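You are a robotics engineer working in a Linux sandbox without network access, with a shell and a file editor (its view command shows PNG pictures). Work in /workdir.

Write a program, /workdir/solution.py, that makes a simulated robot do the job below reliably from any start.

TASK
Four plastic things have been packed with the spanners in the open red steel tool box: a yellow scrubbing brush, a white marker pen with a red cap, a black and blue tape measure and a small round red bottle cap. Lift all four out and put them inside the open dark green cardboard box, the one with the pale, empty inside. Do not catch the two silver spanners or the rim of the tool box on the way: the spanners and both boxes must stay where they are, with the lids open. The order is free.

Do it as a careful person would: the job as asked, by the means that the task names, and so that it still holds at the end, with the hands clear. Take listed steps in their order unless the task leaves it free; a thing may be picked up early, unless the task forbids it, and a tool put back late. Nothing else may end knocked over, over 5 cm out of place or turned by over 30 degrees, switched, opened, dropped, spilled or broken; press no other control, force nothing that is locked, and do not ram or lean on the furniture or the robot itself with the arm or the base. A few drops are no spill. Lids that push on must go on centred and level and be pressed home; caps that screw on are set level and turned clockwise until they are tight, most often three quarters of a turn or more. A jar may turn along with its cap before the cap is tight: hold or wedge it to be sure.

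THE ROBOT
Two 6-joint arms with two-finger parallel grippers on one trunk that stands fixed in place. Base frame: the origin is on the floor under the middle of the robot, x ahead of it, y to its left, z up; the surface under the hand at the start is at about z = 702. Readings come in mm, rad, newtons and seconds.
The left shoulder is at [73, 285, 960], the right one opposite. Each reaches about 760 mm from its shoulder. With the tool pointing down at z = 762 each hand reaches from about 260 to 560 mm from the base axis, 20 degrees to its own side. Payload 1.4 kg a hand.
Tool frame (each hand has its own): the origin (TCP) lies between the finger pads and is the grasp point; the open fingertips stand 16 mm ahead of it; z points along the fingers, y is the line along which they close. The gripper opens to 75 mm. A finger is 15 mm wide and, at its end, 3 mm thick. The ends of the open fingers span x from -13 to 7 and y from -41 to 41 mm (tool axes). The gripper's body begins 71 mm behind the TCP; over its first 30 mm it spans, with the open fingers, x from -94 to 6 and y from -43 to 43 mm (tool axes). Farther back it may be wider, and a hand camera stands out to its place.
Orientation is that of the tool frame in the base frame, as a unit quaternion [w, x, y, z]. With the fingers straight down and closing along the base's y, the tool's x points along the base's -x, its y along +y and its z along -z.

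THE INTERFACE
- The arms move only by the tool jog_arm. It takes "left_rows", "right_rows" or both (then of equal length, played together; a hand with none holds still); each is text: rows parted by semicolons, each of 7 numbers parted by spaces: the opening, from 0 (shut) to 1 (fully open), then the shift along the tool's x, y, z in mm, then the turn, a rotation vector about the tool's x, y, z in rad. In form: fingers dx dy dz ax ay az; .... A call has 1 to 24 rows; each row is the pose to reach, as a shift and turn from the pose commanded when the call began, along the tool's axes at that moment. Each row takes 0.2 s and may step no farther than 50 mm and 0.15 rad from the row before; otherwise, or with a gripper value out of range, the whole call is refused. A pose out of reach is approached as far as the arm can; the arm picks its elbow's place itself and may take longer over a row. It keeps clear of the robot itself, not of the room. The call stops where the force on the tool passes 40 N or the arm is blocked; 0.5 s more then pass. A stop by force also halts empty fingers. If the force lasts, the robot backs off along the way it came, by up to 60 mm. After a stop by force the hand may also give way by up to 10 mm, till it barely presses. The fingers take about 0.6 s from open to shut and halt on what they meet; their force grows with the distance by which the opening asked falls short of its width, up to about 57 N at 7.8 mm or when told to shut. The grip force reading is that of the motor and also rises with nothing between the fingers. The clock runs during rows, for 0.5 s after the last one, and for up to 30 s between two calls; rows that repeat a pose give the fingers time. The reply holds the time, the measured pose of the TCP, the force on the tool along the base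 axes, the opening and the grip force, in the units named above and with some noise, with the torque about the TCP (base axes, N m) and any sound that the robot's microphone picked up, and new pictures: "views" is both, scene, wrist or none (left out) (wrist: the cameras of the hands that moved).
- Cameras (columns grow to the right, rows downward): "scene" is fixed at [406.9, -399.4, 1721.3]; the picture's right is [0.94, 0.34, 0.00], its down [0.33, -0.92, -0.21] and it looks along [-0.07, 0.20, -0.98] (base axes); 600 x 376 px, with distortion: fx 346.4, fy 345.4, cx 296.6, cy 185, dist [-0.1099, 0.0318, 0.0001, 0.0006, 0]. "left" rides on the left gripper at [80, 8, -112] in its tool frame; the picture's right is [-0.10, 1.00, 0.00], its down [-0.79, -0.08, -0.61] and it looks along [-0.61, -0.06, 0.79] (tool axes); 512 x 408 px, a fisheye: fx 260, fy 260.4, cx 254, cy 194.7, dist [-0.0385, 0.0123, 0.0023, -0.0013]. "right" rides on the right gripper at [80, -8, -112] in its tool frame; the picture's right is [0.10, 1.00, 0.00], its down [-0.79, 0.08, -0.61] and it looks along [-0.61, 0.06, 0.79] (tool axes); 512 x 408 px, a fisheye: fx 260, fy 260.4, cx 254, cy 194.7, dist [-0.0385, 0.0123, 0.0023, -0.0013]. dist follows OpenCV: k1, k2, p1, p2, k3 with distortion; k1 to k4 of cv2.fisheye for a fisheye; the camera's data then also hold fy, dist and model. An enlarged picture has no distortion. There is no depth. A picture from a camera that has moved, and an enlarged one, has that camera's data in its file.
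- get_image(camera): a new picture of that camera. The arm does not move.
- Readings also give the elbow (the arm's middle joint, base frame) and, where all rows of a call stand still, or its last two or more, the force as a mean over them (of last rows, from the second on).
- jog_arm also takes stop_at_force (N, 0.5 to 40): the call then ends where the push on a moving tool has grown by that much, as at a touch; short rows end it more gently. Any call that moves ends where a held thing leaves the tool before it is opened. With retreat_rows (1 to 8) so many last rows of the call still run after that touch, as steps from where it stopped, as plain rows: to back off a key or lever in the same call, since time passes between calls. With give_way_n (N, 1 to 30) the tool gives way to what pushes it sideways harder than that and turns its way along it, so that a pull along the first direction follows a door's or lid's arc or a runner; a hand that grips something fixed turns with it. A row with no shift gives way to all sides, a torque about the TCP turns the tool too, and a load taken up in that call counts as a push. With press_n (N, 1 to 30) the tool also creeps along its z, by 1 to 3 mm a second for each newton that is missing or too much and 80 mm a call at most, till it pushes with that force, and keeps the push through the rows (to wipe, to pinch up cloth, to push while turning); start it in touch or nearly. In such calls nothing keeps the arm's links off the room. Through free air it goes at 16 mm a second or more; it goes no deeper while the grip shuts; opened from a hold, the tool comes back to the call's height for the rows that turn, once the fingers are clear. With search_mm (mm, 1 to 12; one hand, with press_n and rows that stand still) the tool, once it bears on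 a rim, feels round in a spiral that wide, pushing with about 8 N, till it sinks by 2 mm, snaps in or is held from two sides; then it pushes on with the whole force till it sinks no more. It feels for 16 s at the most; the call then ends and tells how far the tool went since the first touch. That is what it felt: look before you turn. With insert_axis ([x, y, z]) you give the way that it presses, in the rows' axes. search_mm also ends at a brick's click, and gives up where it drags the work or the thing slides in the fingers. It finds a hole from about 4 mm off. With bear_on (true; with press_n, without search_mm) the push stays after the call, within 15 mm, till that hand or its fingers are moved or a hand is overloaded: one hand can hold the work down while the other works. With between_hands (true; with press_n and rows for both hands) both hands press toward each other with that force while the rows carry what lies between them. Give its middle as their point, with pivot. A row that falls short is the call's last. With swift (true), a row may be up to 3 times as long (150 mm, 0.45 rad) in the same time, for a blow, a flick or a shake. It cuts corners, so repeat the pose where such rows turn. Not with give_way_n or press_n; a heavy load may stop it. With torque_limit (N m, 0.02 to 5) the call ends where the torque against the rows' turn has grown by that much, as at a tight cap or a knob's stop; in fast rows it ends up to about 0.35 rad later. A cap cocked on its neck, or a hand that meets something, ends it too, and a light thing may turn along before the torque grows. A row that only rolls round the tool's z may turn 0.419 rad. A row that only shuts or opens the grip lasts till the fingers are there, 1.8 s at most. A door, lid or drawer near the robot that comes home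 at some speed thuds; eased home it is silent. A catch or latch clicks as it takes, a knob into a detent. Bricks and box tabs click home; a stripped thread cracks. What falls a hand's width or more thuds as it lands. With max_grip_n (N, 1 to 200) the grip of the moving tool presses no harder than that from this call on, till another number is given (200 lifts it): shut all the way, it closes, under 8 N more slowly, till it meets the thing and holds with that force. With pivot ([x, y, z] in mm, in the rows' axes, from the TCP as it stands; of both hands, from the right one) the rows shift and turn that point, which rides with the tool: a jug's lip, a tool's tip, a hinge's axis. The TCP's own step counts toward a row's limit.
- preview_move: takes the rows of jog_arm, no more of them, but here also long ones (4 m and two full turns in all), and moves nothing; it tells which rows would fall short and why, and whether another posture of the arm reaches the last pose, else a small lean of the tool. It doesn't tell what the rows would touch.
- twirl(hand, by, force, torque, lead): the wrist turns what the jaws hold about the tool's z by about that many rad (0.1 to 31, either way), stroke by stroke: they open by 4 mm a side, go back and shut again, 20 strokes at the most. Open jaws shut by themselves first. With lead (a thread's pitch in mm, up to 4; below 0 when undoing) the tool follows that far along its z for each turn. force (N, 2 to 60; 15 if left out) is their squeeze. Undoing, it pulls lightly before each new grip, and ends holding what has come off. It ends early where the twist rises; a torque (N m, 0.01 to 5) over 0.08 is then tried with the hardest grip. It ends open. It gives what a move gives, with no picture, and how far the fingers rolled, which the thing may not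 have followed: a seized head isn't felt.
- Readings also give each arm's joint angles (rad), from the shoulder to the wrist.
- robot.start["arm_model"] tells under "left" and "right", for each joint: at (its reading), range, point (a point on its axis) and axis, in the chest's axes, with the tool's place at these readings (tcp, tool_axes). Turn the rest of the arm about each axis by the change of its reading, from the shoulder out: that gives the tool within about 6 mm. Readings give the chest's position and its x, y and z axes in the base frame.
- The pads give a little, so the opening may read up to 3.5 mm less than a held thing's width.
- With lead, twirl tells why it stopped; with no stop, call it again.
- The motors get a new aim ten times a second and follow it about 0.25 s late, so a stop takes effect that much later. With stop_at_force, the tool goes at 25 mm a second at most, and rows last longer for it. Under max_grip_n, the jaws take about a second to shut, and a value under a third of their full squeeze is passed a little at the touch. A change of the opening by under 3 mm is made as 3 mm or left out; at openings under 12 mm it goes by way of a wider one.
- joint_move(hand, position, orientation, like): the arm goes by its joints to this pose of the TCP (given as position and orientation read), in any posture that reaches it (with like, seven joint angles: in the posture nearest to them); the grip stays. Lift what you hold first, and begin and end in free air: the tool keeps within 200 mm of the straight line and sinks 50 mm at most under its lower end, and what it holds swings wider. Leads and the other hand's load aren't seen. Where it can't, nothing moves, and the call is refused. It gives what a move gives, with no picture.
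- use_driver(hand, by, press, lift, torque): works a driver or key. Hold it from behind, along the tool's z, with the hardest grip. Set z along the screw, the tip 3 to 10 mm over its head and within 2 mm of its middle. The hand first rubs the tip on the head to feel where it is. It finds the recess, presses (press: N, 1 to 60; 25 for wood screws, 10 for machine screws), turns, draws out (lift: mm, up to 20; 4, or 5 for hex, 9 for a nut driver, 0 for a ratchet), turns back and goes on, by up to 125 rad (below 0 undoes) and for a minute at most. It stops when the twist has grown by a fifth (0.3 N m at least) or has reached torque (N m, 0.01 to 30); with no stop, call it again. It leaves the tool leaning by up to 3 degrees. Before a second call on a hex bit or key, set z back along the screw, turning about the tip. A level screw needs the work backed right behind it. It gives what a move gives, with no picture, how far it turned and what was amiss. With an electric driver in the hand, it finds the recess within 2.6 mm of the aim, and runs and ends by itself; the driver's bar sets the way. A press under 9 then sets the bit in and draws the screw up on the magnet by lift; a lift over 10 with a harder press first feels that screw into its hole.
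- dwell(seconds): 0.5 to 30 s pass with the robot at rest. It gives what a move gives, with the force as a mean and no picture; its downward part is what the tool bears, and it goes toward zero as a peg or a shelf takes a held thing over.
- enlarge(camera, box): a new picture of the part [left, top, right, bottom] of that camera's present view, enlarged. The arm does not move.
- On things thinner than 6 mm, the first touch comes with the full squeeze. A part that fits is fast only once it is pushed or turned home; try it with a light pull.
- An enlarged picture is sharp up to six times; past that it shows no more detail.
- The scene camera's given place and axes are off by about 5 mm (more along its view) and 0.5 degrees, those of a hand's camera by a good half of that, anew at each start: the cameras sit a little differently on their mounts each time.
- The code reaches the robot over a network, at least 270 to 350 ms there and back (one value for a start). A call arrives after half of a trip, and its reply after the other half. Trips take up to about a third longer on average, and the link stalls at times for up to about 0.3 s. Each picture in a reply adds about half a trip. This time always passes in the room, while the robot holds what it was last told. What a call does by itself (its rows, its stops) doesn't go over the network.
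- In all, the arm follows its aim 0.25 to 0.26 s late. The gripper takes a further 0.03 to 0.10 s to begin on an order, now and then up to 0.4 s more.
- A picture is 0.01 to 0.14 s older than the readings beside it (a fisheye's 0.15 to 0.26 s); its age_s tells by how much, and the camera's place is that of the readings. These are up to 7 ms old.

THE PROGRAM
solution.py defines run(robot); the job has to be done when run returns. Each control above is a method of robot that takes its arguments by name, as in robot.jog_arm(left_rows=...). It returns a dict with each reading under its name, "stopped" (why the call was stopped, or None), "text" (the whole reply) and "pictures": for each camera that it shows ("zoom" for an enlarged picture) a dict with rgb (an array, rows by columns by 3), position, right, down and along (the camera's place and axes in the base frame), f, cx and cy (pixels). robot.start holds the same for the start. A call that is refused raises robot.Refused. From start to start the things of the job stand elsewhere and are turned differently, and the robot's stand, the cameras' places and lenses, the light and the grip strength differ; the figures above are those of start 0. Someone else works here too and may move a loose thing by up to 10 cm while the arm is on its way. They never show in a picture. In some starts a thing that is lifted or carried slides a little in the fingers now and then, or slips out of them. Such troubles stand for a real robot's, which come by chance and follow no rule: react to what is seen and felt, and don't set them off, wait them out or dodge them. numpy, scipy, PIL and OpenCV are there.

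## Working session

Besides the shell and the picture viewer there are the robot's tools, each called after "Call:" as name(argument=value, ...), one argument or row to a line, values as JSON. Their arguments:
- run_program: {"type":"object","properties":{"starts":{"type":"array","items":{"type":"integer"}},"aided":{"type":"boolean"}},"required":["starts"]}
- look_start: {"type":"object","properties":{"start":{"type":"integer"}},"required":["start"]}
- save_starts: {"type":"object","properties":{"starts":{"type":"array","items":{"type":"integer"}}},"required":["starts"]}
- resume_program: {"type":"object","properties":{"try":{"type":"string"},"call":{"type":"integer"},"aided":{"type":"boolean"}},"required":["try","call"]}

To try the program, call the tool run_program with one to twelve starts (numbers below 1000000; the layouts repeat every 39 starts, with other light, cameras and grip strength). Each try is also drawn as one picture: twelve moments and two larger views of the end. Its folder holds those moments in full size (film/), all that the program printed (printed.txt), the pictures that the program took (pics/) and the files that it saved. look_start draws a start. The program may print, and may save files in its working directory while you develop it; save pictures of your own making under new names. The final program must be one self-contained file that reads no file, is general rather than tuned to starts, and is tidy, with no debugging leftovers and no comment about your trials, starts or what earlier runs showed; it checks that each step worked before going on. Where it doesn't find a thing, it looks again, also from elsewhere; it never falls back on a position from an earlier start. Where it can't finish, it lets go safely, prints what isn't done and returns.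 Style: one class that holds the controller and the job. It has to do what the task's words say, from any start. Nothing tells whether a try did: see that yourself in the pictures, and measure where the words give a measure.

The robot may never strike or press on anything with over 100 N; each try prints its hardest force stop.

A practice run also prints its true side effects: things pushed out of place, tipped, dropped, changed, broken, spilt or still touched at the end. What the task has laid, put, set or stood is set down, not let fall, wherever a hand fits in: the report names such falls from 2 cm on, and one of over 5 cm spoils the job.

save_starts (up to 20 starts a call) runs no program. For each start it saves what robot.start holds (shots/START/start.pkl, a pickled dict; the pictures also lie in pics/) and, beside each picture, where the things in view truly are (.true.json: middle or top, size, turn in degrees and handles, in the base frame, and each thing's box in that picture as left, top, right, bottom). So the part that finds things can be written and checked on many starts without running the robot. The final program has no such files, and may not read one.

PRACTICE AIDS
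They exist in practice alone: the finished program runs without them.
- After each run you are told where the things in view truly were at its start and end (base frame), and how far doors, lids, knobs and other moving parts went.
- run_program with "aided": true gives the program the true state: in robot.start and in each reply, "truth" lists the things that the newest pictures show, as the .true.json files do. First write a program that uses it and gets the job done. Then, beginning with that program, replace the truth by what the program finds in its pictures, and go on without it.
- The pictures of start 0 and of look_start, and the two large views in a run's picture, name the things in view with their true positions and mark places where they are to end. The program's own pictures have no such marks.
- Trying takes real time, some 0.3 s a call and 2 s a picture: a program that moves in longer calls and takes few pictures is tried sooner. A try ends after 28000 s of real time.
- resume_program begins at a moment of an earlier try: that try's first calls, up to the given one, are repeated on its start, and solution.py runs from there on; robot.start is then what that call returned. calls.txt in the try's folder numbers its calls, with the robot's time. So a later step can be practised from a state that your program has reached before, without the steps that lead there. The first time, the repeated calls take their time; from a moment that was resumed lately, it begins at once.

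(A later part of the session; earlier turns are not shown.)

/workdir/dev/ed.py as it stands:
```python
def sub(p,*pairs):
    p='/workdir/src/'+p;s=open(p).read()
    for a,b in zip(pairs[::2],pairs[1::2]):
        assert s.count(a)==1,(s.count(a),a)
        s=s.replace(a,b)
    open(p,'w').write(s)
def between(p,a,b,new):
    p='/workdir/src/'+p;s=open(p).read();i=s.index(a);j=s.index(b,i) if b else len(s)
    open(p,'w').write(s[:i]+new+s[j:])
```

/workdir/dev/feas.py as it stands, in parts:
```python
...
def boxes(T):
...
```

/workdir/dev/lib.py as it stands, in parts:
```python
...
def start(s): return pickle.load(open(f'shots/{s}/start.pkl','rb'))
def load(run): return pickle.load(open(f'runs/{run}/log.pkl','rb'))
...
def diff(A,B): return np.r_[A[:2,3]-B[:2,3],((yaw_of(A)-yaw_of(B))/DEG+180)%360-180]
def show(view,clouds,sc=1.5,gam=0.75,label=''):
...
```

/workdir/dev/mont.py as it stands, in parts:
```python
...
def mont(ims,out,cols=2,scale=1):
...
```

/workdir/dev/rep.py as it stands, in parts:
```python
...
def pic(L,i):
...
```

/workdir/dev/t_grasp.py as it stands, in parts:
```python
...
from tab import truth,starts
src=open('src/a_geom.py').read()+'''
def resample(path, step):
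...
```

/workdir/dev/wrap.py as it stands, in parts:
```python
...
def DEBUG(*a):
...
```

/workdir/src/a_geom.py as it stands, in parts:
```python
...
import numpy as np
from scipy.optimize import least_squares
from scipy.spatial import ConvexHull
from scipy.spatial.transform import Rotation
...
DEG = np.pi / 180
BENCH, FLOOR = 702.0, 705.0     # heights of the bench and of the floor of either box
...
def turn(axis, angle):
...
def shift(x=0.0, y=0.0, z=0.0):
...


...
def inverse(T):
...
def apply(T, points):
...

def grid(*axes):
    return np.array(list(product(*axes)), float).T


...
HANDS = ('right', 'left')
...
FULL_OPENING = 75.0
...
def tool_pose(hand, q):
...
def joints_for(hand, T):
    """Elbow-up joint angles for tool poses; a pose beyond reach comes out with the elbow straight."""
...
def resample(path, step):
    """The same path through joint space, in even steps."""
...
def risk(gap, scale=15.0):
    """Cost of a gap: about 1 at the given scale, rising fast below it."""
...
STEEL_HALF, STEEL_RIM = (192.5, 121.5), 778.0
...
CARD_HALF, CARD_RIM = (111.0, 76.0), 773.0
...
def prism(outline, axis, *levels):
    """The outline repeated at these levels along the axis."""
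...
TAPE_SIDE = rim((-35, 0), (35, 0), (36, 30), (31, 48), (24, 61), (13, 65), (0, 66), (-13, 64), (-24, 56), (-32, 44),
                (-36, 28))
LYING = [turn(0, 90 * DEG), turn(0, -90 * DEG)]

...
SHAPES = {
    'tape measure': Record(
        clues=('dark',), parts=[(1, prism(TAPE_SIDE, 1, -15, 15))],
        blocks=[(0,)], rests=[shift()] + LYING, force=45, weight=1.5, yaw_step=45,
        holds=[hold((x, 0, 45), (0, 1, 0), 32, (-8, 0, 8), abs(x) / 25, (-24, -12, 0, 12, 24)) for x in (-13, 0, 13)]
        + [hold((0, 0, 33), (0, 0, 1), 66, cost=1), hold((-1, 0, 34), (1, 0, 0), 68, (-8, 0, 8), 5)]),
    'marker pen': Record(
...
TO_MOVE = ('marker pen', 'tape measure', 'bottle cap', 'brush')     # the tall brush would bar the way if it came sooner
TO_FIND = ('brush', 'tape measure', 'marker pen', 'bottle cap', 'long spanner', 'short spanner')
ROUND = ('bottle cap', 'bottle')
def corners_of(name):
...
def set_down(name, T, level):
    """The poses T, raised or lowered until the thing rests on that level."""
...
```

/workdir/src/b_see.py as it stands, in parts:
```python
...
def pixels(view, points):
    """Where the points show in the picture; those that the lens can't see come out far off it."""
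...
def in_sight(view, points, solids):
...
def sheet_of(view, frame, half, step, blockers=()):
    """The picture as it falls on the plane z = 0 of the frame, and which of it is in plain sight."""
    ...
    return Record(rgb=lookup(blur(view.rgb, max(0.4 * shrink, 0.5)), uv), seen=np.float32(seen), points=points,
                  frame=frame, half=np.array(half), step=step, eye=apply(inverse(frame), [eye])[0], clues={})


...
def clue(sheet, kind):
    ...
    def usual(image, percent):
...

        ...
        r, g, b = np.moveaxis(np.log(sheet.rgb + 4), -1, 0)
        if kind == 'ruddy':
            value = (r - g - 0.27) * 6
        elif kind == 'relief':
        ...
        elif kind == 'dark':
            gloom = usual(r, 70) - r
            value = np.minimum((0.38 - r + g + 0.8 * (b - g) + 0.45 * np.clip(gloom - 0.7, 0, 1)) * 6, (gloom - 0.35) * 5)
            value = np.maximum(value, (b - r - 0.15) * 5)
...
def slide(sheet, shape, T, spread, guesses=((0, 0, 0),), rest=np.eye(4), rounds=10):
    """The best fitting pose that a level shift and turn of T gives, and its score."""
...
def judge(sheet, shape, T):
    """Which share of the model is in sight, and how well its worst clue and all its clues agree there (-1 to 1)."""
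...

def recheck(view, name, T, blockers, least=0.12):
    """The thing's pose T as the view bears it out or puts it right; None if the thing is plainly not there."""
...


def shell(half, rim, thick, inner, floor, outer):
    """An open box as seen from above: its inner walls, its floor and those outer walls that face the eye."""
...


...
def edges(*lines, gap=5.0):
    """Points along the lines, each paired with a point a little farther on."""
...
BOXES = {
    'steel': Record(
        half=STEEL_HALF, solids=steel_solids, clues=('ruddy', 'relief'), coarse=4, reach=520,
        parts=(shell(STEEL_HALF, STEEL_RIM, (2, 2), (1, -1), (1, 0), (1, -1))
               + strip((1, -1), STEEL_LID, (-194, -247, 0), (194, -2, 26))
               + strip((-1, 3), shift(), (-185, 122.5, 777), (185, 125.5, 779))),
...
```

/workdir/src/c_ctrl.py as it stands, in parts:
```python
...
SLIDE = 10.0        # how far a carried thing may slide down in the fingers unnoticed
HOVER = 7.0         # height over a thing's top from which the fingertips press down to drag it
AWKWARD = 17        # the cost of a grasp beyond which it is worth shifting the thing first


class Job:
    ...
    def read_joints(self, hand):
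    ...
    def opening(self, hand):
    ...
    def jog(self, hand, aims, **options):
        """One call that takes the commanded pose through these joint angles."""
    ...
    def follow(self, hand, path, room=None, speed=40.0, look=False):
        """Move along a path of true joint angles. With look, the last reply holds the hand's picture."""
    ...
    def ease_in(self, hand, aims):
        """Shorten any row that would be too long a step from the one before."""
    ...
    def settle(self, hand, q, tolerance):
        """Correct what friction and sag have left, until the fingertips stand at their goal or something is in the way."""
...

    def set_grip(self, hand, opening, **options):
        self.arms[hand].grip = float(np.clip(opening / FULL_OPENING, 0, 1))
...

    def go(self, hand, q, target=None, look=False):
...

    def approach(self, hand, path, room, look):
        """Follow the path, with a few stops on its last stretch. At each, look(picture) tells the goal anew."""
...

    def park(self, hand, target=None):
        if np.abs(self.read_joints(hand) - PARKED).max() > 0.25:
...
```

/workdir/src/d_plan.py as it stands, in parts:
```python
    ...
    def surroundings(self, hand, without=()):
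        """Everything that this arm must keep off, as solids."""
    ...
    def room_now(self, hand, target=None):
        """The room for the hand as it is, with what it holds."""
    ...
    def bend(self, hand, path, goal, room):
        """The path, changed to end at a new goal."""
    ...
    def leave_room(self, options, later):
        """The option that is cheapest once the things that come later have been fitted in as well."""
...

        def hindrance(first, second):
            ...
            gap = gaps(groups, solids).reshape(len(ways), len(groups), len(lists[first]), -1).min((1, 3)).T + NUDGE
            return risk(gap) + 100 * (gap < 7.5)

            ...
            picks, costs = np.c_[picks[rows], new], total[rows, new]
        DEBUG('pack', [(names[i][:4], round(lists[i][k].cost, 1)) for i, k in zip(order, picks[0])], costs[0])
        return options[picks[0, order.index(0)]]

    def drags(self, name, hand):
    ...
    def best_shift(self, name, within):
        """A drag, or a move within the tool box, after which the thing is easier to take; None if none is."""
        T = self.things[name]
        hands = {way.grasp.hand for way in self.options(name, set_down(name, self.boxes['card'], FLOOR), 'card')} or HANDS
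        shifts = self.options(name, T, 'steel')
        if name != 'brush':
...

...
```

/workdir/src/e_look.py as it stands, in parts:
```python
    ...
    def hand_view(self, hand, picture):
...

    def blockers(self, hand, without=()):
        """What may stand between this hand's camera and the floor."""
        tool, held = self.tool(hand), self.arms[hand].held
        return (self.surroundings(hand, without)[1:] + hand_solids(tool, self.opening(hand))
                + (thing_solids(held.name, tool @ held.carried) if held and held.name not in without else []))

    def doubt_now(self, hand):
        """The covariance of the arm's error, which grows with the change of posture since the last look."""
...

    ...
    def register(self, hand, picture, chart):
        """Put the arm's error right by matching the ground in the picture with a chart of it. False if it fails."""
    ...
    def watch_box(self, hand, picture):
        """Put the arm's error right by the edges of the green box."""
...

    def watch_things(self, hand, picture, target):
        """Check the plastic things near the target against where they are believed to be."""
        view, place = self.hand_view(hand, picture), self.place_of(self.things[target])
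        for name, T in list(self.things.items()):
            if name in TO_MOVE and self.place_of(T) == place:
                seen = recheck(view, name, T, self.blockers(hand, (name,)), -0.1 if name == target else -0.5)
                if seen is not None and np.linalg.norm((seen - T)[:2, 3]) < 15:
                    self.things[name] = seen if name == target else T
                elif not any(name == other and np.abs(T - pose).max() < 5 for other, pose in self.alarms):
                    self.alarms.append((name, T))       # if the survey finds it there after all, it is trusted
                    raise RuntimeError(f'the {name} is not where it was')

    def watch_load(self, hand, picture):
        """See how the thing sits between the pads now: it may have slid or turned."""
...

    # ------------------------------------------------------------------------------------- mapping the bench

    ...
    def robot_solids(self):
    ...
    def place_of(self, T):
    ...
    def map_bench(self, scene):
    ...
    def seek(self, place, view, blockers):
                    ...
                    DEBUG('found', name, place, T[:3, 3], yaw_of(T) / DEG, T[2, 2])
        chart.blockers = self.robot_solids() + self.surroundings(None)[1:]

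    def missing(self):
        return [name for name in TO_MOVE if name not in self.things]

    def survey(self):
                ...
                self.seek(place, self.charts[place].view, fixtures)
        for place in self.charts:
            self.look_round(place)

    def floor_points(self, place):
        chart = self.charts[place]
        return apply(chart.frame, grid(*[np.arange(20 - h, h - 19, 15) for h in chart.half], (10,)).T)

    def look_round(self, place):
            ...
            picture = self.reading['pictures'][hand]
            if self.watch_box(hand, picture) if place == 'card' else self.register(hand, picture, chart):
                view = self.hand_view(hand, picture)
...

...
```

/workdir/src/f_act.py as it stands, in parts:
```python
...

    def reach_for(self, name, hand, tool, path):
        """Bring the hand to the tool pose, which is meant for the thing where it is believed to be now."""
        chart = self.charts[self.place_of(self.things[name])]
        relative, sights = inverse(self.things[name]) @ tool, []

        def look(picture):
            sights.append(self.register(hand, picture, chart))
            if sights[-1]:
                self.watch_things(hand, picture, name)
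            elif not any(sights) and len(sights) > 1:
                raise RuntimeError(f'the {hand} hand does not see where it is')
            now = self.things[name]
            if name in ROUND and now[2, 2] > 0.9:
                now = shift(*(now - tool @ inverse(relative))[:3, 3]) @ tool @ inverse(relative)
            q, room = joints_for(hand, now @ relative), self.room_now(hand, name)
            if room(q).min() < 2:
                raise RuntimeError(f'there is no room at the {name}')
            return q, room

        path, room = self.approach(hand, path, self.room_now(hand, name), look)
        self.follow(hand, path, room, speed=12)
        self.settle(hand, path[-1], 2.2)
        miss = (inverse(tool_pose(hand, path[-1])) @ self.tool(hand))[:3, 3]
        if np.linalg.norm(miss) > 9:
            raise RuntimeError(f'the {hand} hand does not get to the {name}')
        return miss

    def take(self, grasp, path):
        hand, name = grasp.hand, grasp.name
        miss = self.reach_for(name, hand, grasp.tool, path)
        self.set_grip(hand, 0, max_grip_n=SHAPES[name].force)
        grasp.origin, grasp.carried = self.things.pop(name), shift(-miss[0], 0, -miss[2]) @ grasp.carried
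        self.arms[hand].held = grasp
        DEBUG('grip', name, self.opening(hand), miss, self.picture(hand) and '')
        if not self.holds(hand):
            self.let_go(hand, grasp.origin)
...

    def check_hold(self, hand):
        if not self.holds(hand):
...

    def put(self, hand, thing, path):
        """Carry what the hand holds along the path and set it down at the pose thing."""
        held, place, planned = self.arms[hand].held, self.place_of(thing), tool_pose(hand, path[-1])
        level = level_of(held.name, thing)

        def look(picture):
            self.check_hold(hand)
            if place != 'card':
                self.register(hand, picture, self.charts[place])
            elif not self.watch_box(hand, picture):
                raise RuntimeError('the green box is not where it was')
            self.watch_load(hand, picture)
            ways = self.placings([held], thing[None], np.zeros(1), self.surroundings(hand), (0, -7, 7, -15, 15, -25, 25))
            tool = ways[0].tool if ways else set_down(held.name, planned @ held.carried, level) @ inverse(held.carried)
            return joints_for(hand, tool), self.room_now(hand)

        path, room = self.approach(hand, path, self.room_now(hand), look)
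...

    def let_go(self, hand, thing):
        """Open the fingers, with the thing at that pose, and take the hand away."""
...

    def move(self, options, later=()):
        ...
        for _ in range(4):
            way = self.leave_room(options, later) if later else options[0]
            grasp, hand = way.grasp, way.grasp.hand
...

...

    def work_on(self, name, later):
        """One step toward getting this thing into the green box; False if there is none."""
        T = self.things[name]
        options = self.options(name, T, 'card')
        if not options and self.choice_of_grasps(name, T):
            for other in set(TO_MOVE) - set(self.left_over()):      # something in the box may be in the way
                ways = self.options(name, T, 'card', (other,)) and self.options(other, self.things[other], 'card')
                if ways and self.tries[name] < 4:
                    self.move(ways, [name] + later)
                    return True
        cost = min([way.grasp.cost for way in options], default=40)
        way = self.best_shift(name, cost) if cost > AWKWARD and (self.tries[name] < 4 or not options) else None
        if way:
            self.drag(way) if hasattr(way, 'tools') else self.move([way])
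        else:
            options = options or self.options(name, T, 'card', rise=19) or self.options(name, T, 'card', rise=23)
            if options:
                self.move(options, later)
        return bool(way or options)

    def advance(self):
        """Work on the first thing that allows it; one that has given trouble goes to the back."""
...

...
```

View /workdir/v/a.png

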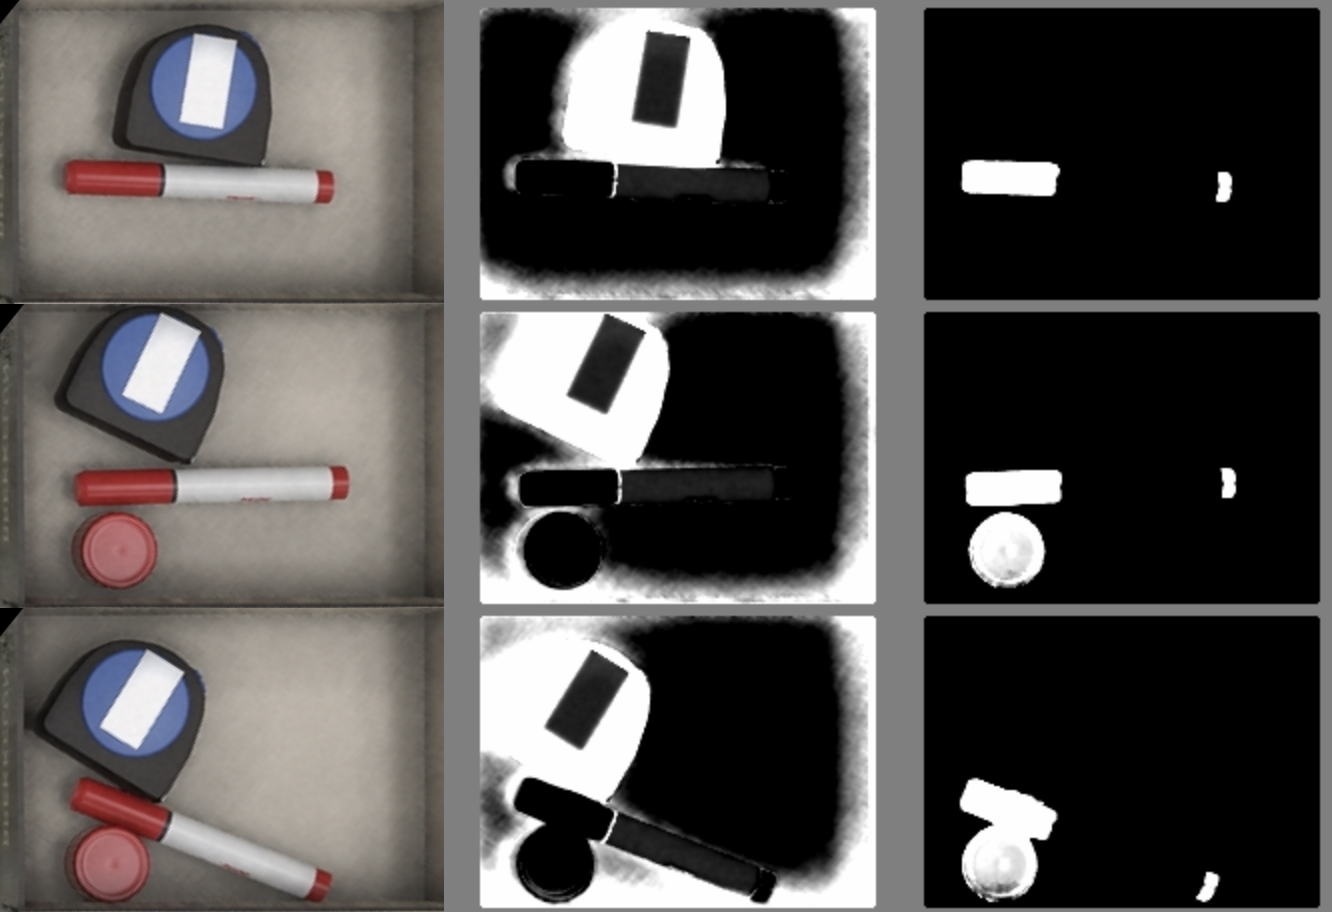

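```bash
cd /workdir/dev; cp -r ../src ../src_v2; python - <<'E'
from ed import *
sub('a_geom.py',
"LYING = [turn(0, 90 * DEG)", "TAPE_CLIP = np.array([(-11, 15, 16), (-11, 15, 62), (11, 15, 62), (11, 15, 16)], float)\nLYING = [turn(0, 90 * DEG)",
"parts=[(1, prism(TAPE_SIDE, 1, -15, 15))],", "parts=[(1, prism(TAPE_SIDE, 1, -15, 15)), (0, TAPE_CLIP), (0, TAPE_CLIP * [-1, -1, 1])],",
"68, (-8, 0, 8), 5)", "68, (-8, 0, 8), 9)",
"from scipy.optimize import least_squares\n", "")
sub('b_see.py',
"""        if kind == 'ruddy':
            value""", """        pale = usual(r - g, 50) < 0.15       # the ground is bench or cardboard rather than red paint
        if kind == 'ruddy' or kind == 'red' and pale:
            value""",
"""            gloom = usual(r, 70) - r
""", """            gloom = usual(r, 70) - r - 0.3 * pale
""")
E
cd ..; cat > dev/t_hunt.py <<'E'
from rep import *
ims=[]
for run,idx in (('009_start41',(61,78,111,130,184,204)),('009_start103',(84,102,141)),('009_start18',None)):
    L=load(run)
    if idx is None: idx=[i-1 for i in range(len(L)) if L[i][0]=='enlarge' and L[i-1][0]=='enlarge'][-3:]
    for i in idx:
        J,c,v=pic(L,i);C=J.boxes['card'];J.things={}
        J.charts['card']=Record(view=v,frame=C@shift(z=FLOOR),half=CARD_HALF,suspect=None)
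        t=time.time();fx=J.robot_solids()+J.surroundings(None,TO_FIND)[1:];J.seek('card',v,fx)
        out=[]
        for k,T in J.things.items():
            sh=sheet_of(v,shift(*T[:3,3]),(120,120),1.0,J.robot_solids()+J.surroundings(None,(k,))[1:]);out.append((k[:4],np.round(judge(sh,SHAPES[k],T),2).tolist()))
        print(run,i,round(time.time()-t,1),out)
        im=show(v,[apply(T,corners_of(k)) for k,T in J.things.items()],1.5,0.7,i);u=pixels(v,C[:3,3]+[0,0,720-C[2,3]])*1.5
        ims.append(cv2.getRectSubPix(im,(380,380),(float(u[0]),float(u[1]))))
mont(ims,'v/a.png',4)
E
python dev/t_hunt.py
```

```text
009_start41 61 0.8 [('tape', [0.9900000095367432, 0.8399999737739563, 0.8399999737739563]), ('mark', [0.9800000190734863, 0.7599999904632568, 0.8899999856948853])]
009_start41 78 0.9 [('tape', [0.9900000095367432, 0.8100000023841858, 0.8100000023841858]), ('mark', [0.9800000190734863, 0.7699999809265137, 0.8899999856948853]), ('bott', [1.0, 0.7300000190734863, 0.7300000190734863])]
009_start41 111 0.9 [('tape', [0.9599999785423279, 0.8500000238418579, 0.8500000238418579]), ('mark', [0.9300000071525574, 0.8399999737739563, 0.9300000071525574]), ('bott', [1.0, 0.7200000286102295, 0.7200000286102295])]
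009_start41 130 0.9 [('tape', [0.9599999785423279, 0.8500000238418579, 0.8500000238418579]), ('mark', [0.949999988079071, 0.8500000238418579, 0.9300000071525574]), ('bott', [1.0, 0.7200000286102295, 0.7200000286102295])]
009_start41 184 0.9 [('tape', [0.9599999785423279, 0.8700000047683716, 0.8700000047683716]), ('mark', [0.8799999952316284, 0.7699999809265137, 0.9100000262260437]), ('bott', [0.9399999976158142, 0.7300000190734863, 0.7300000190734863])]
009_start41 204 0.9 [('tape', [0.9700000286102295, 0.8600000143051147, 0.8600000143051147]), ('mark', [0.8999999761581421, 0.8199999928474426, 0.9200000166893005]), ('bott', [0.9399999976158142, 0.7200000286102295, 0.7200000286102295])]
009_start103 84 0.8 [('tape', [0.9300000071525574, 0.800000011920929, 0.800000011920929]), ('mark', [0.9900000095367432, 0.8399999737739563, 0.8999999761581421])]
009_start103 102 1.0 [('tape', [0.9300000071525574, 0.7799999713897705, 0.7799999713897705]), ('mark', [0.9700000286102295, 0.8399999737739563, 0.9100000262260437]), ('bott', [1.0, 0.8999999761581421, 0.8999999761581421])]
009_start103 141 1.5 [('brus', [0.8899999856948853, 0.8999999761581421, 0.8999999761581421]), ('tape', [0.75, 0.7699999809265137, 0.7699999809265137]), ('mark', [0.8799999952316284, 0.8600000143051147, 0.9399999976158142]), ('bott', [0.800000011920929, 0.9300000071525574, 0.9300000071525574])]
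009_start18 61 0.8 [('tape', [1.0, 0.9800000190734863, 0.9800000190734863]), ('mark', [1.0, 0.8999999761581421, 0.949999988079071])]
009_start18 78 0.8 [('tape', [1.0, 0.949999988079071, 0.949999988079071]), ('mark', [0.9900000095367432, 0.8899999856948853, 0.9399999976158142]), ('bott', [0.9900000095367432, 0.9200000166893005, 0.9200000166893005])]
009_start18 95 1.4 [('brus', [1.0, 0.9800000190734863, 0.9800000190734863]), ('tape', [1.0, -0.019999999552965164, -0.019999999552965164]), ('mark', [0.9900000095367432, 0.9100000262260437, 0.949999988079071]), ('bott', [0.9399999976158142, 0.9599999785423279, 0.9599999785423279])]
```

View /workdir/v/a.png

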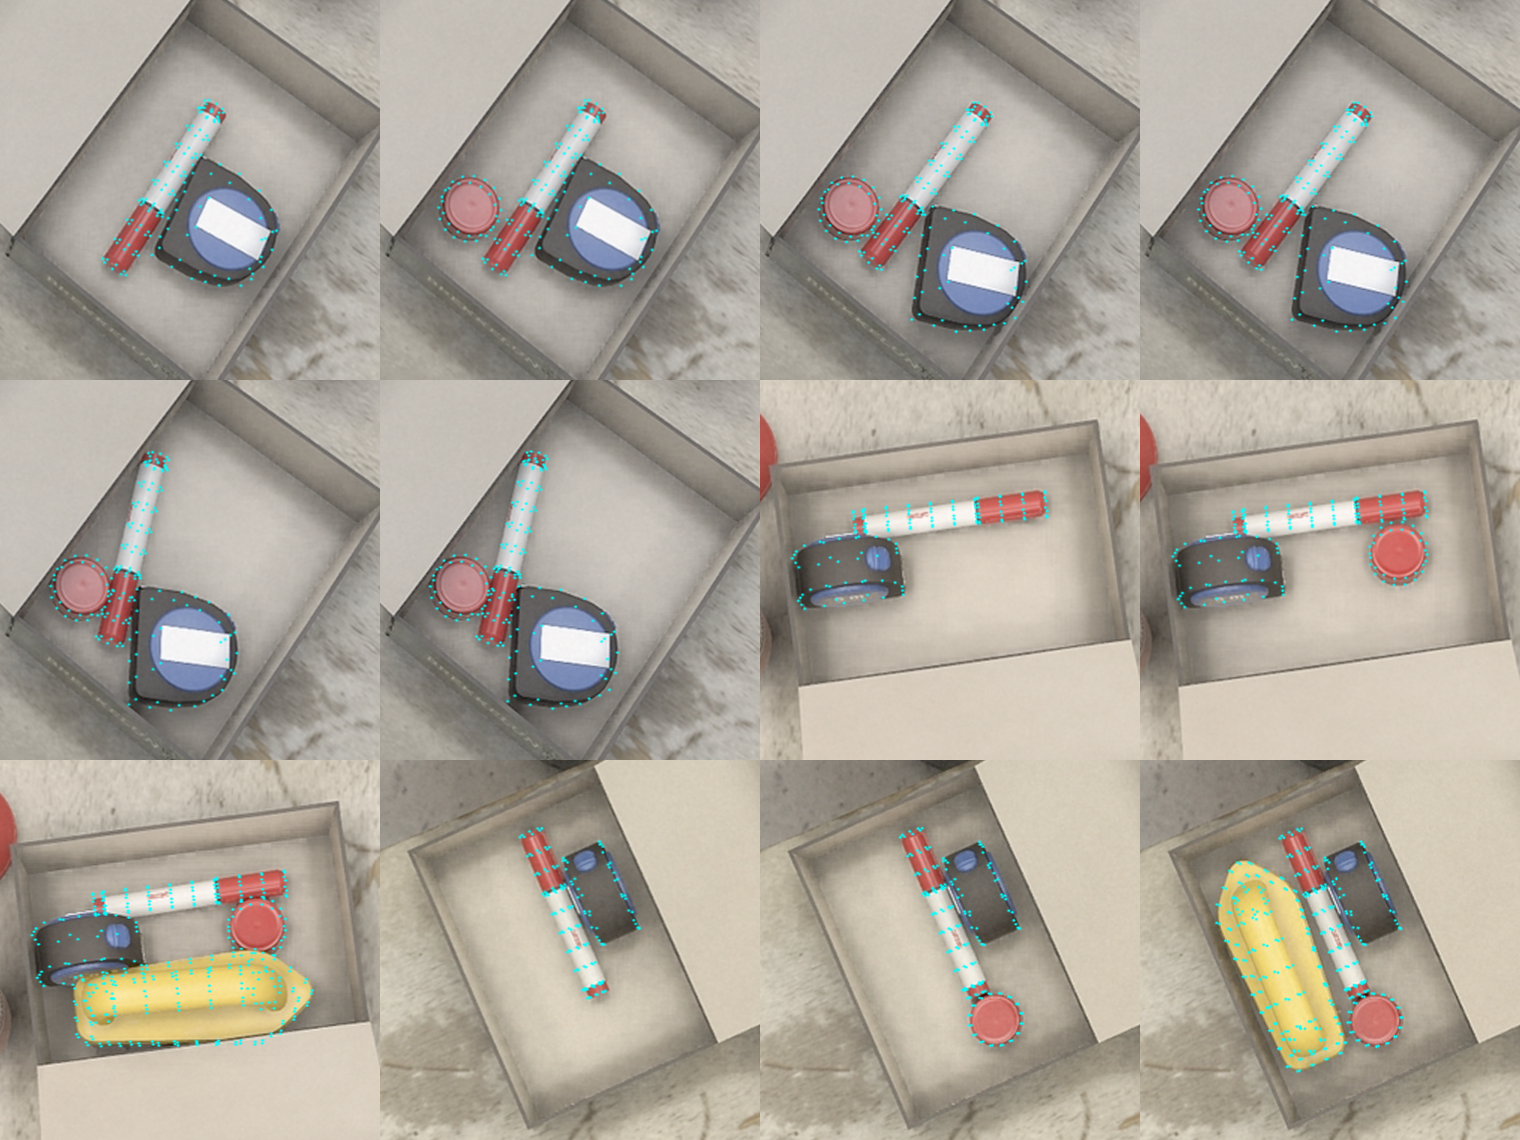

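```bash
cd /workdir/dev; python - <<'E'
from ed import *
sub('b_see.py',
"            gloom = usual(r, 70) - r - 0.3 * pale\n", "            gloom = (sheet.light - 0.4 if pale else usual(r, 70)) - r\n",
"eye=apply(inverse(frame), [eye])[0], clues={})", "eye=apply(inverse(frame), [eye])[0], clues={},\n                  light=np.log(np.percentile(view.rgb[::4, ::4, 0], 90) + 4))")
E
cd ..; sed -i 's/np.round(judge(sh,SHAPES\[k\],T),2).tolist()/round(float(judge(sh,SHAPES[k],T)[2]),2)/' dev/t_hunt.py; python dev/t_hunt.py
cat > dev/t_x.py <<'E'
from rep import *
L=load('009_start18');J,c,v=pic(L,95);T=J.things['tape measure']
sh=sheet_of(v,shift(*T[:3,3]),(120,120),1.0,J.robot_solids()+J.surroundings(None,('tape measure',))[1:])
r,g,b=np.moveaxis(np.log(sh.rgb+4),-1,0);print(np.percentile((r-g)[sh.seen>0.9],[10,50,90]),np.exp(np.percentile(r[sh.seen>0.9],[10,50,70,90])),np.exp(sh.light))
E
python dev/t_x.py
```

```text
009_start41 61 0.4 [('tape', 0.91), ('mark', 0.89)]
009_start41 78 0.4 [('tape', 0.91), ('mark', 0.89), ('bott', 0.73)]
009_start41 111 0.4 [('tape', 0.94), ('mark', 0.93), ('bott', 0.72)]
009_start41 130 0.4 [('tape', 0.94), ('mark', 0.93), ('bott', 0.72)]
009_start41 184 0.4 [('tape', 0.95), ('mark', 0.92), ('bott', 0.73)]
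009_start41 204 0.5 [('tape', 0.95), ('mark', 0.92), ('bott', 0.72)]
009_start103 84 0.4 [('tape', 0.84), ('mark', 0.9)]
009_start103 102 0.4 [('tape', 0.84), ('mark', 0.91), ('bott', 0.9)]
009_start103 141 0.8 [('brus', 0.9), ('tape', 0.97), ('mark', 0.93), ('bott', 0.93)]
009_start18 61 0.4 [('tape', 0.96), ('mark', 0.95)]
009_start18 78 0.5 [('tape', 0.96), ('mark', 0.94), ('bott', 0.92)]
009_start18 95 0.9 [('brus', 0.98), ('tape', 0.95), ('mark', 0.95), ('bott', 0.96)]
[0.  0.1 0.1] [ 40.6 103.3 119.8 155. ] 203.00005
```

```bash
cd /workdir/dev; python - <<'E'
from ed import *
sub('b_see.py', "pale = usual(r - g, 50) < 0.15 ", "pale = usual(r - g, 75) < 0.22 ")
between('b_see.py', "def recheck(", "def shell(", '''def recheck(view, name, T, blockers):
    """The thing's pose T as the view bears it out or puts it right, and how well they agree (1 if it is hidden)."""
    shape, corners = SHAPES[name], apply(T, corners_of(name))
    middle = (corners.min(0) + corners.max(0)) / 2
    sheet = sheet_of(view, shift(*middle), np.ptp(corners[:, :2], axis=0) / 2 + 60, 1.0, blockers)
    shown, _, before = judge(sheet, shape, T)
    if shown < 0.35 or sheet.eye[2] < 30:
        return T, 1.0
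    fitted = slide(sheet, shape, T, 3)[0]
    agreed = judge(sheet, shape, fitted)[2]
    DEBUG('recheck', name, shown, before, agreed, (fitted - T)[:2, 3])
    return fitted if agreed > max(before + 0.12, 0.45) else T, max(agreed, before)


''')
sub('a_geom.py', "def grid(*axes):", '''def apart(A, B):
    return np.linalg.norm((A - B)[:3, 3])


def grid(*axes):''')
between('e_look.py', "    def watch_things(", "    # ------------------------------------------------------------------------------------- mapping", '''    def watch_things(self, hand, picture, target):
        """Check the plastic things near the target against where they are believed to be."""
        view, place = self.hand_view(hand, picture), self.place_of(self.things[target])
        for name, T in list(self.things.items()):
            if name in TO_MOVE and self.place_of(T) == place:
                seen, agreed = recheck(view, name, T, self.blockers(hand, (name,)))
                if agreed > (-0.1 if name == target else -0.5) and apart(seen, T) < 15:
                    self.things[name] = seen if name == target else T
                elif not any(name == other and apart(T, pose) < 5 for other, pose in self.alarms):
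                    self.alarms.append((name, T))       # if the survey finds it there after all, it is trusted
                    raise RuntimeError(f'the {name} is not where it was')

''')
between('e_look.py', "        for name, T in list(self.things.items()):\n            blockers = self.robot_solids()", "        for place in self.charts:\n            self.look_round", '''        doubtful = {}
        for name, T in list(self.things.items()):
            blockers = self.robot_solids() + self.surroundings(None, (name,))[1:]
            self.things[name], agreed = recheck(self.charts[self.place_of(T)].view, name, T, blockers)
            if agreed < (0.6 if name in TO_MOVE else 0.4) or apart(self.things[name], T) > 6:
                doubtful[name] = self.things.pop(name), agreed
        fixtures = self.robot_solids() + self.surroundings(None, TO_FIND)[1:]
        for place in ('steel', 'card'):
            self.seek(place, self.charts[place].view, fixtures)
        for name, (T, agreed) in doubtful.items():
            if agreed > 0.15:
                self.things.setdefault(name, T)
        if self.missing() and scene is not self.first_scene:
            if 'bench' not in self.charts:
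                self.map_bench(scene)
            self.seek('bench', self.charts['bench'].view, fixtures)
        for chart in self.charts.values():
            chart.blockers = self.robot_solids() + self.surroundings(None)[1:]
''')
sub('e_look.py', "        chart.blockers = self.robot_solids() + self.surroundings(None)[1:]\n\n    def missing", "\n    def missing")
E
cat t_start.py; grep -n "apart" ../src/*.py
```

```text
from lib import *
import lib; lib.job(); from lib import *
r=[]
for s in map(int,sys.argv[2:]):
    T=truth(s)
    if sys.argv[1]=='steel':
        J=Job(Record(start=start(s)));v=view_of(J.robot.start['pictures']['scene'])
        S=find_box(bench_sheet(v,J.robot_solids()),BOXES['steel']);e=diff(S,P(T['red tool box']));r.append(f'{s}:{e[0]:.0f},{e[1]:.0f},{e[2]:.0f}')
    else:
        L=load(f'006_start{s}');d=pics(f'006_start{s}');J=Job(Record(start=L[0][2]));J.reading=[r for n,k,r,t in L if n=='jog_arm' and t in ('','park')][-1];A=pickle.load(open('v/boxes.pkl','rb'))[s];J.boxes={'steel':A['steel1'],'card':A['card1']};t=time.time()
        J.find_bottles(view_of(d['scene'][0]));print(s,T['fuel bottle cap']['centre'] if 'fuel bottle cap' in T else None,[b[:2,3] for b in J.bottles],round(time.time()-t))
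print(' '.join(r))
../src/a_geom.py:67:def apart(A, B):
../src/d_plan.py:237:                apart = [np.abs(twist_of(inverse(k.carried) @ g.carried) / [18, 18, 18, 0.3, 0.3, 0.3]).max() for k in kept]
../src/d_plan.py:238:                if len(kept) < 5 and min(apart, default=2) > 1:
../src/d_plan.py:356:            apart = [np.hypot(np.linalg.norm((way.thing - other)[:2, 3]), size * np.linalg.norm((way.thing - other)[:2, 0]))
../src/d_plan.py:358:            if len(tried) <= 30 and way.cost < min(within, lowest - 2) and min(apart) > 14 + size / 6:
../src/e_look.py:81:                if agreed > (-0.1 if name == target else -0.5) and apart(seen, T) < 15:
../src/e_look.py:83:                elif not any(name == other and apart(T, pose) < 5 for other, pose in self.alarms):
../src/e_look.py:198:            if agreed < (0.6 if name in TO_MOVE else 0.4) or apart(self.things[name], T) > 6:
```

```bash
cd /workdir; sed -i 's/def apart(A, B)/def shift_between(A, B)/' src/a_geom.py; sed -i 's/ apart(/ shift_between(/g' src/e_look.py; cat > dev/t_vis.py <<'E'
from rep import *
import re
for run in sys.argv[1:]:
    L=load(run);dbg={}
    for l in open(f'runs/{run}/debug.txt'):
        m=re.match(r'\[(\d+) \d+s\] (register|box) (.*)',l)
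        if m: dbg[int(m[1])]=(m[2],re.sub(' +',' ',m[3]))
    for i,(kind,txt) in dbg.items():
        J,c,v=pic(L,i)
        if kind=='box': pts=apply(J.boxes['card'],BOXES['card'].edges.mean(0)*[.96,.96,1]);n=in_sight(v,pts,J.blockers(c));z=pts[:,2];print('B',i,[int(n[m].sum()) for m in (z<710,(z>710)&(z<774),z>774)],txt,end=' | ')
        else:
            pts=apply(J.boxes['steel'],grid(*[np.arange(20-h,h-19,15) for h in STEEL_HALF],(FLOOR+1,)).T);print('R',i,in_sight(v,pts,J.blockers(c)).sum(),txt.split('[')[0],end=' | ')
    print()
print(BOXES['card'].edges.shape)
E
python dev/t_vis.py 007_start0 009_start18 009_start103 009_start41
```

```text
R 9 166 464  | R 11 126 482  | R 18 116 471  | R 19 106 358  | B 24 [94, 81, 22] [-4. -3. 2.9] 0.94 | B 25 [91, 62, 0] [0.9 0.7 0.7] 0.96 | R 34 135 487  | R 35 138 478  | R 42 146 497  | R 43 132 479  | B 46 [117, 113, 8] [-2. -4.5 2. ] 0.96 | B 47 [102, 92, 0] [ 0.1 -0.4 1. ] 0.97 | R 60 188 498  | R 67 165 496  | R 75 229 479  | R 76 212 477  | B 81 [42, 106, 62] [-3.7 2.8 0.4] 0.96 | B 82 [45, 86, 34] [1.6 0.5 1. ] 0.97 | R 92 222 485  | 
R 8 184 469  | R 9 157 468  | R 13 114 366  | R 16 85 277  | R 17 87 232  | B 23 [76, 80, 42] [-6.5 -1.8 -3. ] 0.94 | B 24 [85, 70, 5] [-2.5 0.4 -0.7] 0.96 | R 34 136 492  | R 35 105 310  | B 41 [48, 114, 19] [ 7.1 -4.6 0.8] 0.92 | B 42 [47, 78, 21] [-1. -1.1 -1.1] 0.92 | R 53 89 278  | R 54 57 failed 2.5 16 13 | R 65 163 474  | R 66 99 322  | B 71 [64, 79, 49] [-1. -8.3 -0.1] 0.97 | B 72 [59, 73, 18] [-0.6 2.6 -0.7] 0.98 | R 82 147 465  | R 83 153 483  | B 88 [19, 49, 52] [-1.1 2. -5.1] 0.93 | B 89 [9, 70, 13] [-4. -5.7 5.3] 0.87 | 
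R 8 156 474  | R 10 0 failed 2.5 0 0 | R 11 0 failed 2.5 0 0 | R 19 0 failed 2.5 0 0 | R 20 0 failed 2.5 0 0 | R 28 0 failed 2.5 0 0 | R 29 0 failed 2.5 0 0 | R 37 43 105  | R 38 0 failed 2.5 0 0 | B 44 [85, 103, 41] [-2.1 -2.6 -2.8] 0.95 | B 45 [53, 126, 30] [-0.6 -0.5 -0.2] 0.96 | R 56 128 485  | R 57 121 481  | R 70 82 399  | R 71 100 485  | B 76 [75, 91, 52] [-0. -0.2 -1.6] 0.96 | B 77 [85, 76, 42] [-2.1 -0.1 1.2] 0.94 | R 88 195 498  | R 89 159 495  | B 94 [60, 130, 7] [-1. -0.8 0.7] 0.92 | B 95 [45, 119, 4] [ 0.2 -0.6 0.8] 0.95 | R 106 206 496  | R 108 138 497  | R 109 95 456  | R 114 130 491  | R 115 117 494  | R 126 51 269  | R 127 110 447  | B 133 [9, 34, 60] [-0.1 -5. -2. ] 0.9 | B 134 [30, 96, 12] [0.2 0.8 0.2] 0.93 | 
R 7 171 468  | R 10 86 233  | R 11 77 failed 2.5 11 10 | B 16 [82, 100, 56] [-3.4 -7. -5.1] 0.91 | B 17 [84, 53, 11] [0.8 0.1 0.8] 0.88 | R 27 145 487  | R 28 117 398  | B 33 [55, 95, 0] [-5.8 -7.2 0.5] 0.93 | B 34 [47, 45, 0] [ -2.3 13.4 -23.6] 0.99 | R 35 114 239  | R 36 91 162  | R 46 157 479  | R 47 118 402  | B 52 [55, 97, 0] [-4.5 -5.5 -2.3] 0.91 | B 53 [50, 60, 0] [ 0.7 -1.5 0. ] 0.93 | R 64 178 486  | R 65 111 284  | B 70 [60, 98, 18] [-1.1 -2. -1.8] 0.88 | B 71 [37, 73, 21] [-5.5 1.4 4.5] 0.83 | R 81 0 37  | R 82 0 failed 2.5 29 13 | R 89 0 50  | R 90 0 49  | R 97 0 47  | R 98 0 failed 2.5 23 13 | B 104 [54, 39, 0] [-0.2 -2. -2.4] 0.74 | B 105 [47, 45, 0] [-2.8 -1.6 -1. ] 0.85 | R 116 198 488  | R 118 193 492  | R 119 0 338  | R 120 62 217  | R 123 0 156  | R 125 171 392  | R 126 145 339  | R 134 115 379  | R 136 0 209  | R 137 123 295  | R 140 0 222  | R 142 103 339  | R 143 109 351  | B 154 [136, 136, 16] [-9. -0.1 -0.3] 0.89 | R 157 104 270  | R 158 0 193  | R 159 148 358  | R 161 0 179  | R 163 177 488  | R 164 142 440  | B 170 [39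, 65, 52] [-2.8 -4.2 -6.3] 0.9 | B 171 [45, 68, 19] [-0.8 -0.5 -0.3] 0.92 | R 176 54 358  | R 177 51 failed 2.5 7 0 | R 188 70 327  | R 189 72 329  | R 195 74 370  | R 196 108 476  | R 208 160 473  | R 209 111 472  | R 214 116 469  | R 215 117 463  | 
(2, 405, 3)
```

```bash
cd /workdir/dev; python - <<'E'
from ed import *
between('c_ctrl.py', "    def set_grip(", "    def go(", '''    def relieve(self, hand):
        """Stop pressing on whatever is in the way."""
        self.jog(hand, self.ease_in(hand, np.linspace(self.arms[hand].aim, self.read_joints(hand), 4)[1:]))

    def set_grip(self, hand, opening, **options):
        self.arms[hand].grip = float(np.clip(opening / FULL_OPENING, 0, 1))
        self.jog(hand, self.arms[hand].aim[None], **options)

''')
between('c_ctrl.py', "    def approach(", "    def park(", '''    def approach(self, hand, path, place, look, target=None):
        """Follow the path into a place, with stops from which the hand's camera can tell where the hand is.
        At each, look(picture) gives the goal anew. The last stretch is left to the caller."""
        located, room = False, self.room_now(hand, target)
        for distance in (170, 90, 35):
            path = resample(path, 3)
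            steps = np.linalg.norm(np.diff(tool_pose(hand, path)[:, :3, 3], axis=0), axis=1)
            stop, tight = np.searchsorted(np.cumsum(steps), steps.sum() - np.array([distance, 90])) + 1
            if distance > 90 and (stop == 1 or room(path[stop:tight + 1]).min() > 18):
                continue
            stop = next((i for i in range(stop, 5 * located, -3) if self.has_sight(hand, path[i], place)), None)
            if stop is None:
                continue
            self.follow(hand, path[:stop + 1], room, look=True)
            picture, path = self.reading['pictures'][hand], path[stop:]
            if self.locate(hand, picture, place):
                located, goal = True, look(picture)
                room = self.room_now(hand, target)
                path = self.bend(hand, path, goal, room)
            elif not located:
                raise RuntimeError(f'the {hand} hand does not see what it should in front of it')
        return path, room

''')
sub('e_look.py', '''    def blockers(self, hand, without=()):
        """What may stand between this hand's camera and the floor."""
        tool, held = self.tool(hand), self.arms[hand].held
''', '''    def blockers(self, hand, without=(), tool=None):
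        """What may stand between this hand's camera and the floor."""
        tool, held = self.tool(hand) if tool is None else tool, self.arms[hand].held
''',
'''    def doubt_now(''', '''    def has_sight(self, hand, q, place):
        """Would the hand's camera see enough of the place, at these joint angles, to tell where it is?"""
        chart, tool = self.charts[place], tool_pose(hand, q)
        if place == 'card':
            marks = apply(self.boxes[place], BOXES[place].edges[0, ::3] * [0.96, 0.96, 1])
        else:
            marks = self.floor_points(place, 1)
            marks = marks[np.linalg.norm(marks - tool[:3, 3], axis=1) < 450]
            marks = marks[in_sight(chart.view, marks, chart.blockers)]
        view = Record(pose=tool @ self.arms[hand].mount, lens=self.robot.start['pictures'][hand])
        return in_sight(view, marks, self.blockers(hand, tool=tool)).sum() >= 40

    def locate(self, hand, picture, place):
        return self.watch_box(hand, picture) if place == 'card' else self.register(hand, picture, self.charts[place])

    def doubt_now(''',
'''    def floor_points(self, place):
        chart = self.charts[place]
        return apply(chart.frame, grid(*[np.arange(20 - h, h - 19, 15) for h in chart.half], (10,)).T)
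''', '''    def floor_points(self, place, height=10):
        chart = self.charts[place]
        return apply(chart.frame, grid(*[np.arange(20 - h, h - 19, 15) for h in chart.half], (height,)).T)
''',
"            if self.watch_box(hand, picture) if place == 'card' else self.register(hand, picture, chart):",
"            if self.locate(hand, picture, place):")
between('f_act.py', "    def reach_for(", "    def check_hold(", '''    def reach_for(self, name, hand, tool, path):
        """Bring the hand to the tool pose, which is meant for the thing where it is believed to be now."""
        planned = self.things[name]

        def look(picture):
            self.watch_things(hand, picture, name)
            change = self.things[name] @ inverse(planned)
            if name in ROUND and planned[2, 2] > 0.9:
                change = shift(*(self.things[name] - planned)[:3, 3])
            q = joints_for(hand, change @ tool)
            if self.room_now(hand, name)(q).min() < 2:
                raise RuntimeError(f'there is no room at the {name}')
            return q

        path, room = self.approach(hand, path, self.place_of(planned), look, name)
        self.follow(hand, path, room, speed=12)
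        self.settle(hand, path[-1], 2.2)
        miss = (inverse(tool_pose(hand, path[-1])) @ self.tool(hand))[:3, 3]
        if np.linalg.norm(miss) > 9:
            raise RuntimeError(f'the {hand} hand does not get to the {name}')
        return miss

    def take(self, grasp, path):
        hand, name = grasp.hand, grasp.name
        miss = self.reach_for(name, hand, grasp.tool, path)
        self.set_grip(hand, 0, max_grip_n=SHAPES[name].force)
        grasp.origin, grasp.carried = self.things.pop(name), shift(-miss[0], 0, -miss[2]) @ grasp.carried
        self.arms[hand].held = grasp
        DEBUG('grip', name, self.opening(hand), miss)
        if not self.holds(hand):
            self.let_go(hand, grasp.origin)
            del self.things[name]
            raise RuntimeError(f'the {hand} hand did not get hold of the {name}')

''')
between('f_act.py', "    def put(", "    def let_go(", '''    def put(self, hand, thing, path):
        """Carry what the hand holds along the path, and lower it till it stands at the pose thing."""
        name, q, goal = self.arms[hand].held.name, path[-1], tool_pose(hand, path[-1])
        path, room = self.approach(hand, path, self.place_of(thing), lambda picture: self.check_hold(hand) or q)
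        path = resample(path, 2)
        above = max((tool_pose(hand, path)[:, 2, 3] > goal[2, 3] + SLIDE + 4).sum(), 2)
        self.follow(hand, path[:above], room, speed=12)
        self.settle(hand, path[above - 1], 3.5)
        self.check_hold(hand)
        self.follow(hand, [*path[above - 1:], joints_for(hand, shift(z=-4) @ goal)], speed=7)
        DEBUG('put', name, (self.tool(hand) - goal)[:3, 3], self.reading[hand + '_wrist_force'], self.opening(hand))
        self.relieve(hand)
        self.check_hold(hand)
        self.let_go(hand, shift(*(self.tool(hand) - goal)[:2, 3]) @ thing)

''')
between('f_act.py', "    def work_on(", "    def advance(", '''    def work_on(self, name, later):
        """One step toward getting this thing into the green box; False if there is none."""
        T, packed = self.things[name], [other for other in TO_MOVE if other not in self.left_over()]
        options, patient = self.options(name, T, 'card'), self.tries[name] < 4
        ways = options or self.options(name, T, 'card', packed)
        cost = min([way.grasp.cost for way in ways], default=40)
        first = self.best_shift(name, cost) if cost > AWKWARD and (patient or not ways) else None
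        if not first and not options and patient:
            first = self.best_repacking(name, packed)
        if first:
            self.drag(first) if hasattr(first, 'tools') else self.move([first])
            return True
        for rise in (19, 23, 33):       # with no floor left, it goes on top of a low thing
            options = options or self.options(name, T, 'card', rise=rise)
        if options:
            self.move(options, later)
        return bool(options)

''')
sub('d_plan.py',
"""        DEBUG('pack', [(names[i][:4], round(lists[i][k].cost, 1)) for i, k in zip(order, picks[0])], costs[0])
        return options[picks[0, order.index(0)]]
""", """        DEBUG('pack', [(names[i][:4], round(float(lists[i][k].cost), 1)) for i, k in zip(order, picks[0])], costs[0])
        return options[picks[0, order.index(0)]], costs[0]

    def best_repacking(self, name, packed):
        \"\"\"A move within the green box that makes room for this thing; None if none does.\"\"\"
        found = [(None, CLASH)]
        for other in packed:
            ways = self.options(name, self.things[name], 'card', (other,))
            ways = ways and self.options(other, self.things[other], 'card')
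            if ways:
                found.append(self.leave_room(ways, [name]))
        return min(found, key=lambda pair: pair[1])[0]
""",
"risk(gap) + 100 * (gap < 7.5)", "risk(gap) + CLASH * (gap < 7.5)",
"""        hands = {way.grasp.hand for way in self.options(name, set_down(name, self.boxes['card'], FLOOR), 'card')} or HANDS
""", """        hands = {way.grasp.hand for way in self.options(name, set_down(name, self.boxes['card'], FLOOR), 'card', TO_MOVE)}
""")
sub('f_act.py', "self.leave_room(options, later) if later", "self.leave_room(options, later)[0] if later")
sub('c_ctrl.py', "before\nAWKWARD" if False else "AWKWARD = 17        # the cost of a grasp beyond which it is worth shifting the thing first\n",
"AWKWARD = 17        # the cost of a grasp beyond which it is worth shifting the thing first\nCLASH = 100         # the cost of planning one thing where it bars the way for another\n")
E
cd ..; python dev/build.py dev; grep -n "leave_room" dev/*.py; cat dev/fake.py | head -60
```

```text
1784 lines
dev/t_paths.py:13:        w=J.leave_room(o,todo);g=w.grasp;hand=g.hand;J.arms[hand].seen_at=g.q
dev/t_plan.py:21:        w=J.leave_room(o,todo);g=w.grasp;J.arms[g.hand].seen_at=g.q;rel=inverse(J.boxes['card'])@w.thing
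dev/t_shift.py:18:        w=J.leave_room(o,todo);g=w.grasp;J.arms[g.hand].seen_at=g.q;J.things[name]=w.thing
"""kinematic stand-in for the robot (no pictures of its own)"""
from lib import *
import copy
class Fake:
    class Refused(Exception): pass
    def __init__(s,n):
        s.start=start(n); s.start['truth']=[dict(t,name=t['name']) for t in truth(n).values()]; s.r=dict(s.start); s.cmd={}; s.calls=0; s.rows=0; s.trace=[]
        for h in HANDS:
            T=shift(*s.r[h+'_position']);T[:3,:3]=Rotation.from_quat(np.roll(s.r[h+'_orientation'],-1)).as_matrix();s.cmd[h]=T
        s.width=lambda h,o:o
    def jog_arm(s,**k):
        s.r=dict(s.r); s.calls+=1
        for h in HANDS:
            if h+'_rows' in k:
                rows=np.array([[float(v) for v in r.split()] for r in k[h+'_rows'].split(';')]); assert len(rows)<=24
                Ts=[s.cmd[h]]+[s.cmd[h]@pose_of(r[1:]) for r in rows]
                for a,b in zip(Ts[:-1],Ts[1:]):
                    t=twist_of(inverse(a)@b); assert np.linalg.norm(t[:3])<=50 and np.linalg.norm(t[3:])<=0.15,t
                s.cmd[h]=T=Ts[-1]; s.rows+=len(rows); s.trace.append((h,np.array(Ts)))
                s.r[h+'_position']=list(T[:3,3]); s.r[h+'_orientation']=list(np.roll(Rotation.from_matrix(T[:3,:3]).as_quat(),1)); s.r[h+'_opening']=s.width(h,rows[-1,0]*75)
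                s.r['time_s']+=0.9+0.2*len(rows)
        return s.r
    def get_image(s,**k): return s.r
    def enlarge(s,**k): return s.r
if __name__=='__main__':
    g={};exec(compile(open('solution.py').read(),'solution.py','exec'),g);os.chdir('/workdir')
    for n in map(int,sys.argv[1:]):
        F=Fake(n);os.chdir('/tmp');t=time.time();g['run'](F);os.chdir('/workdir');print(n,F.calls,F.rows,round(time.time()-t))
```

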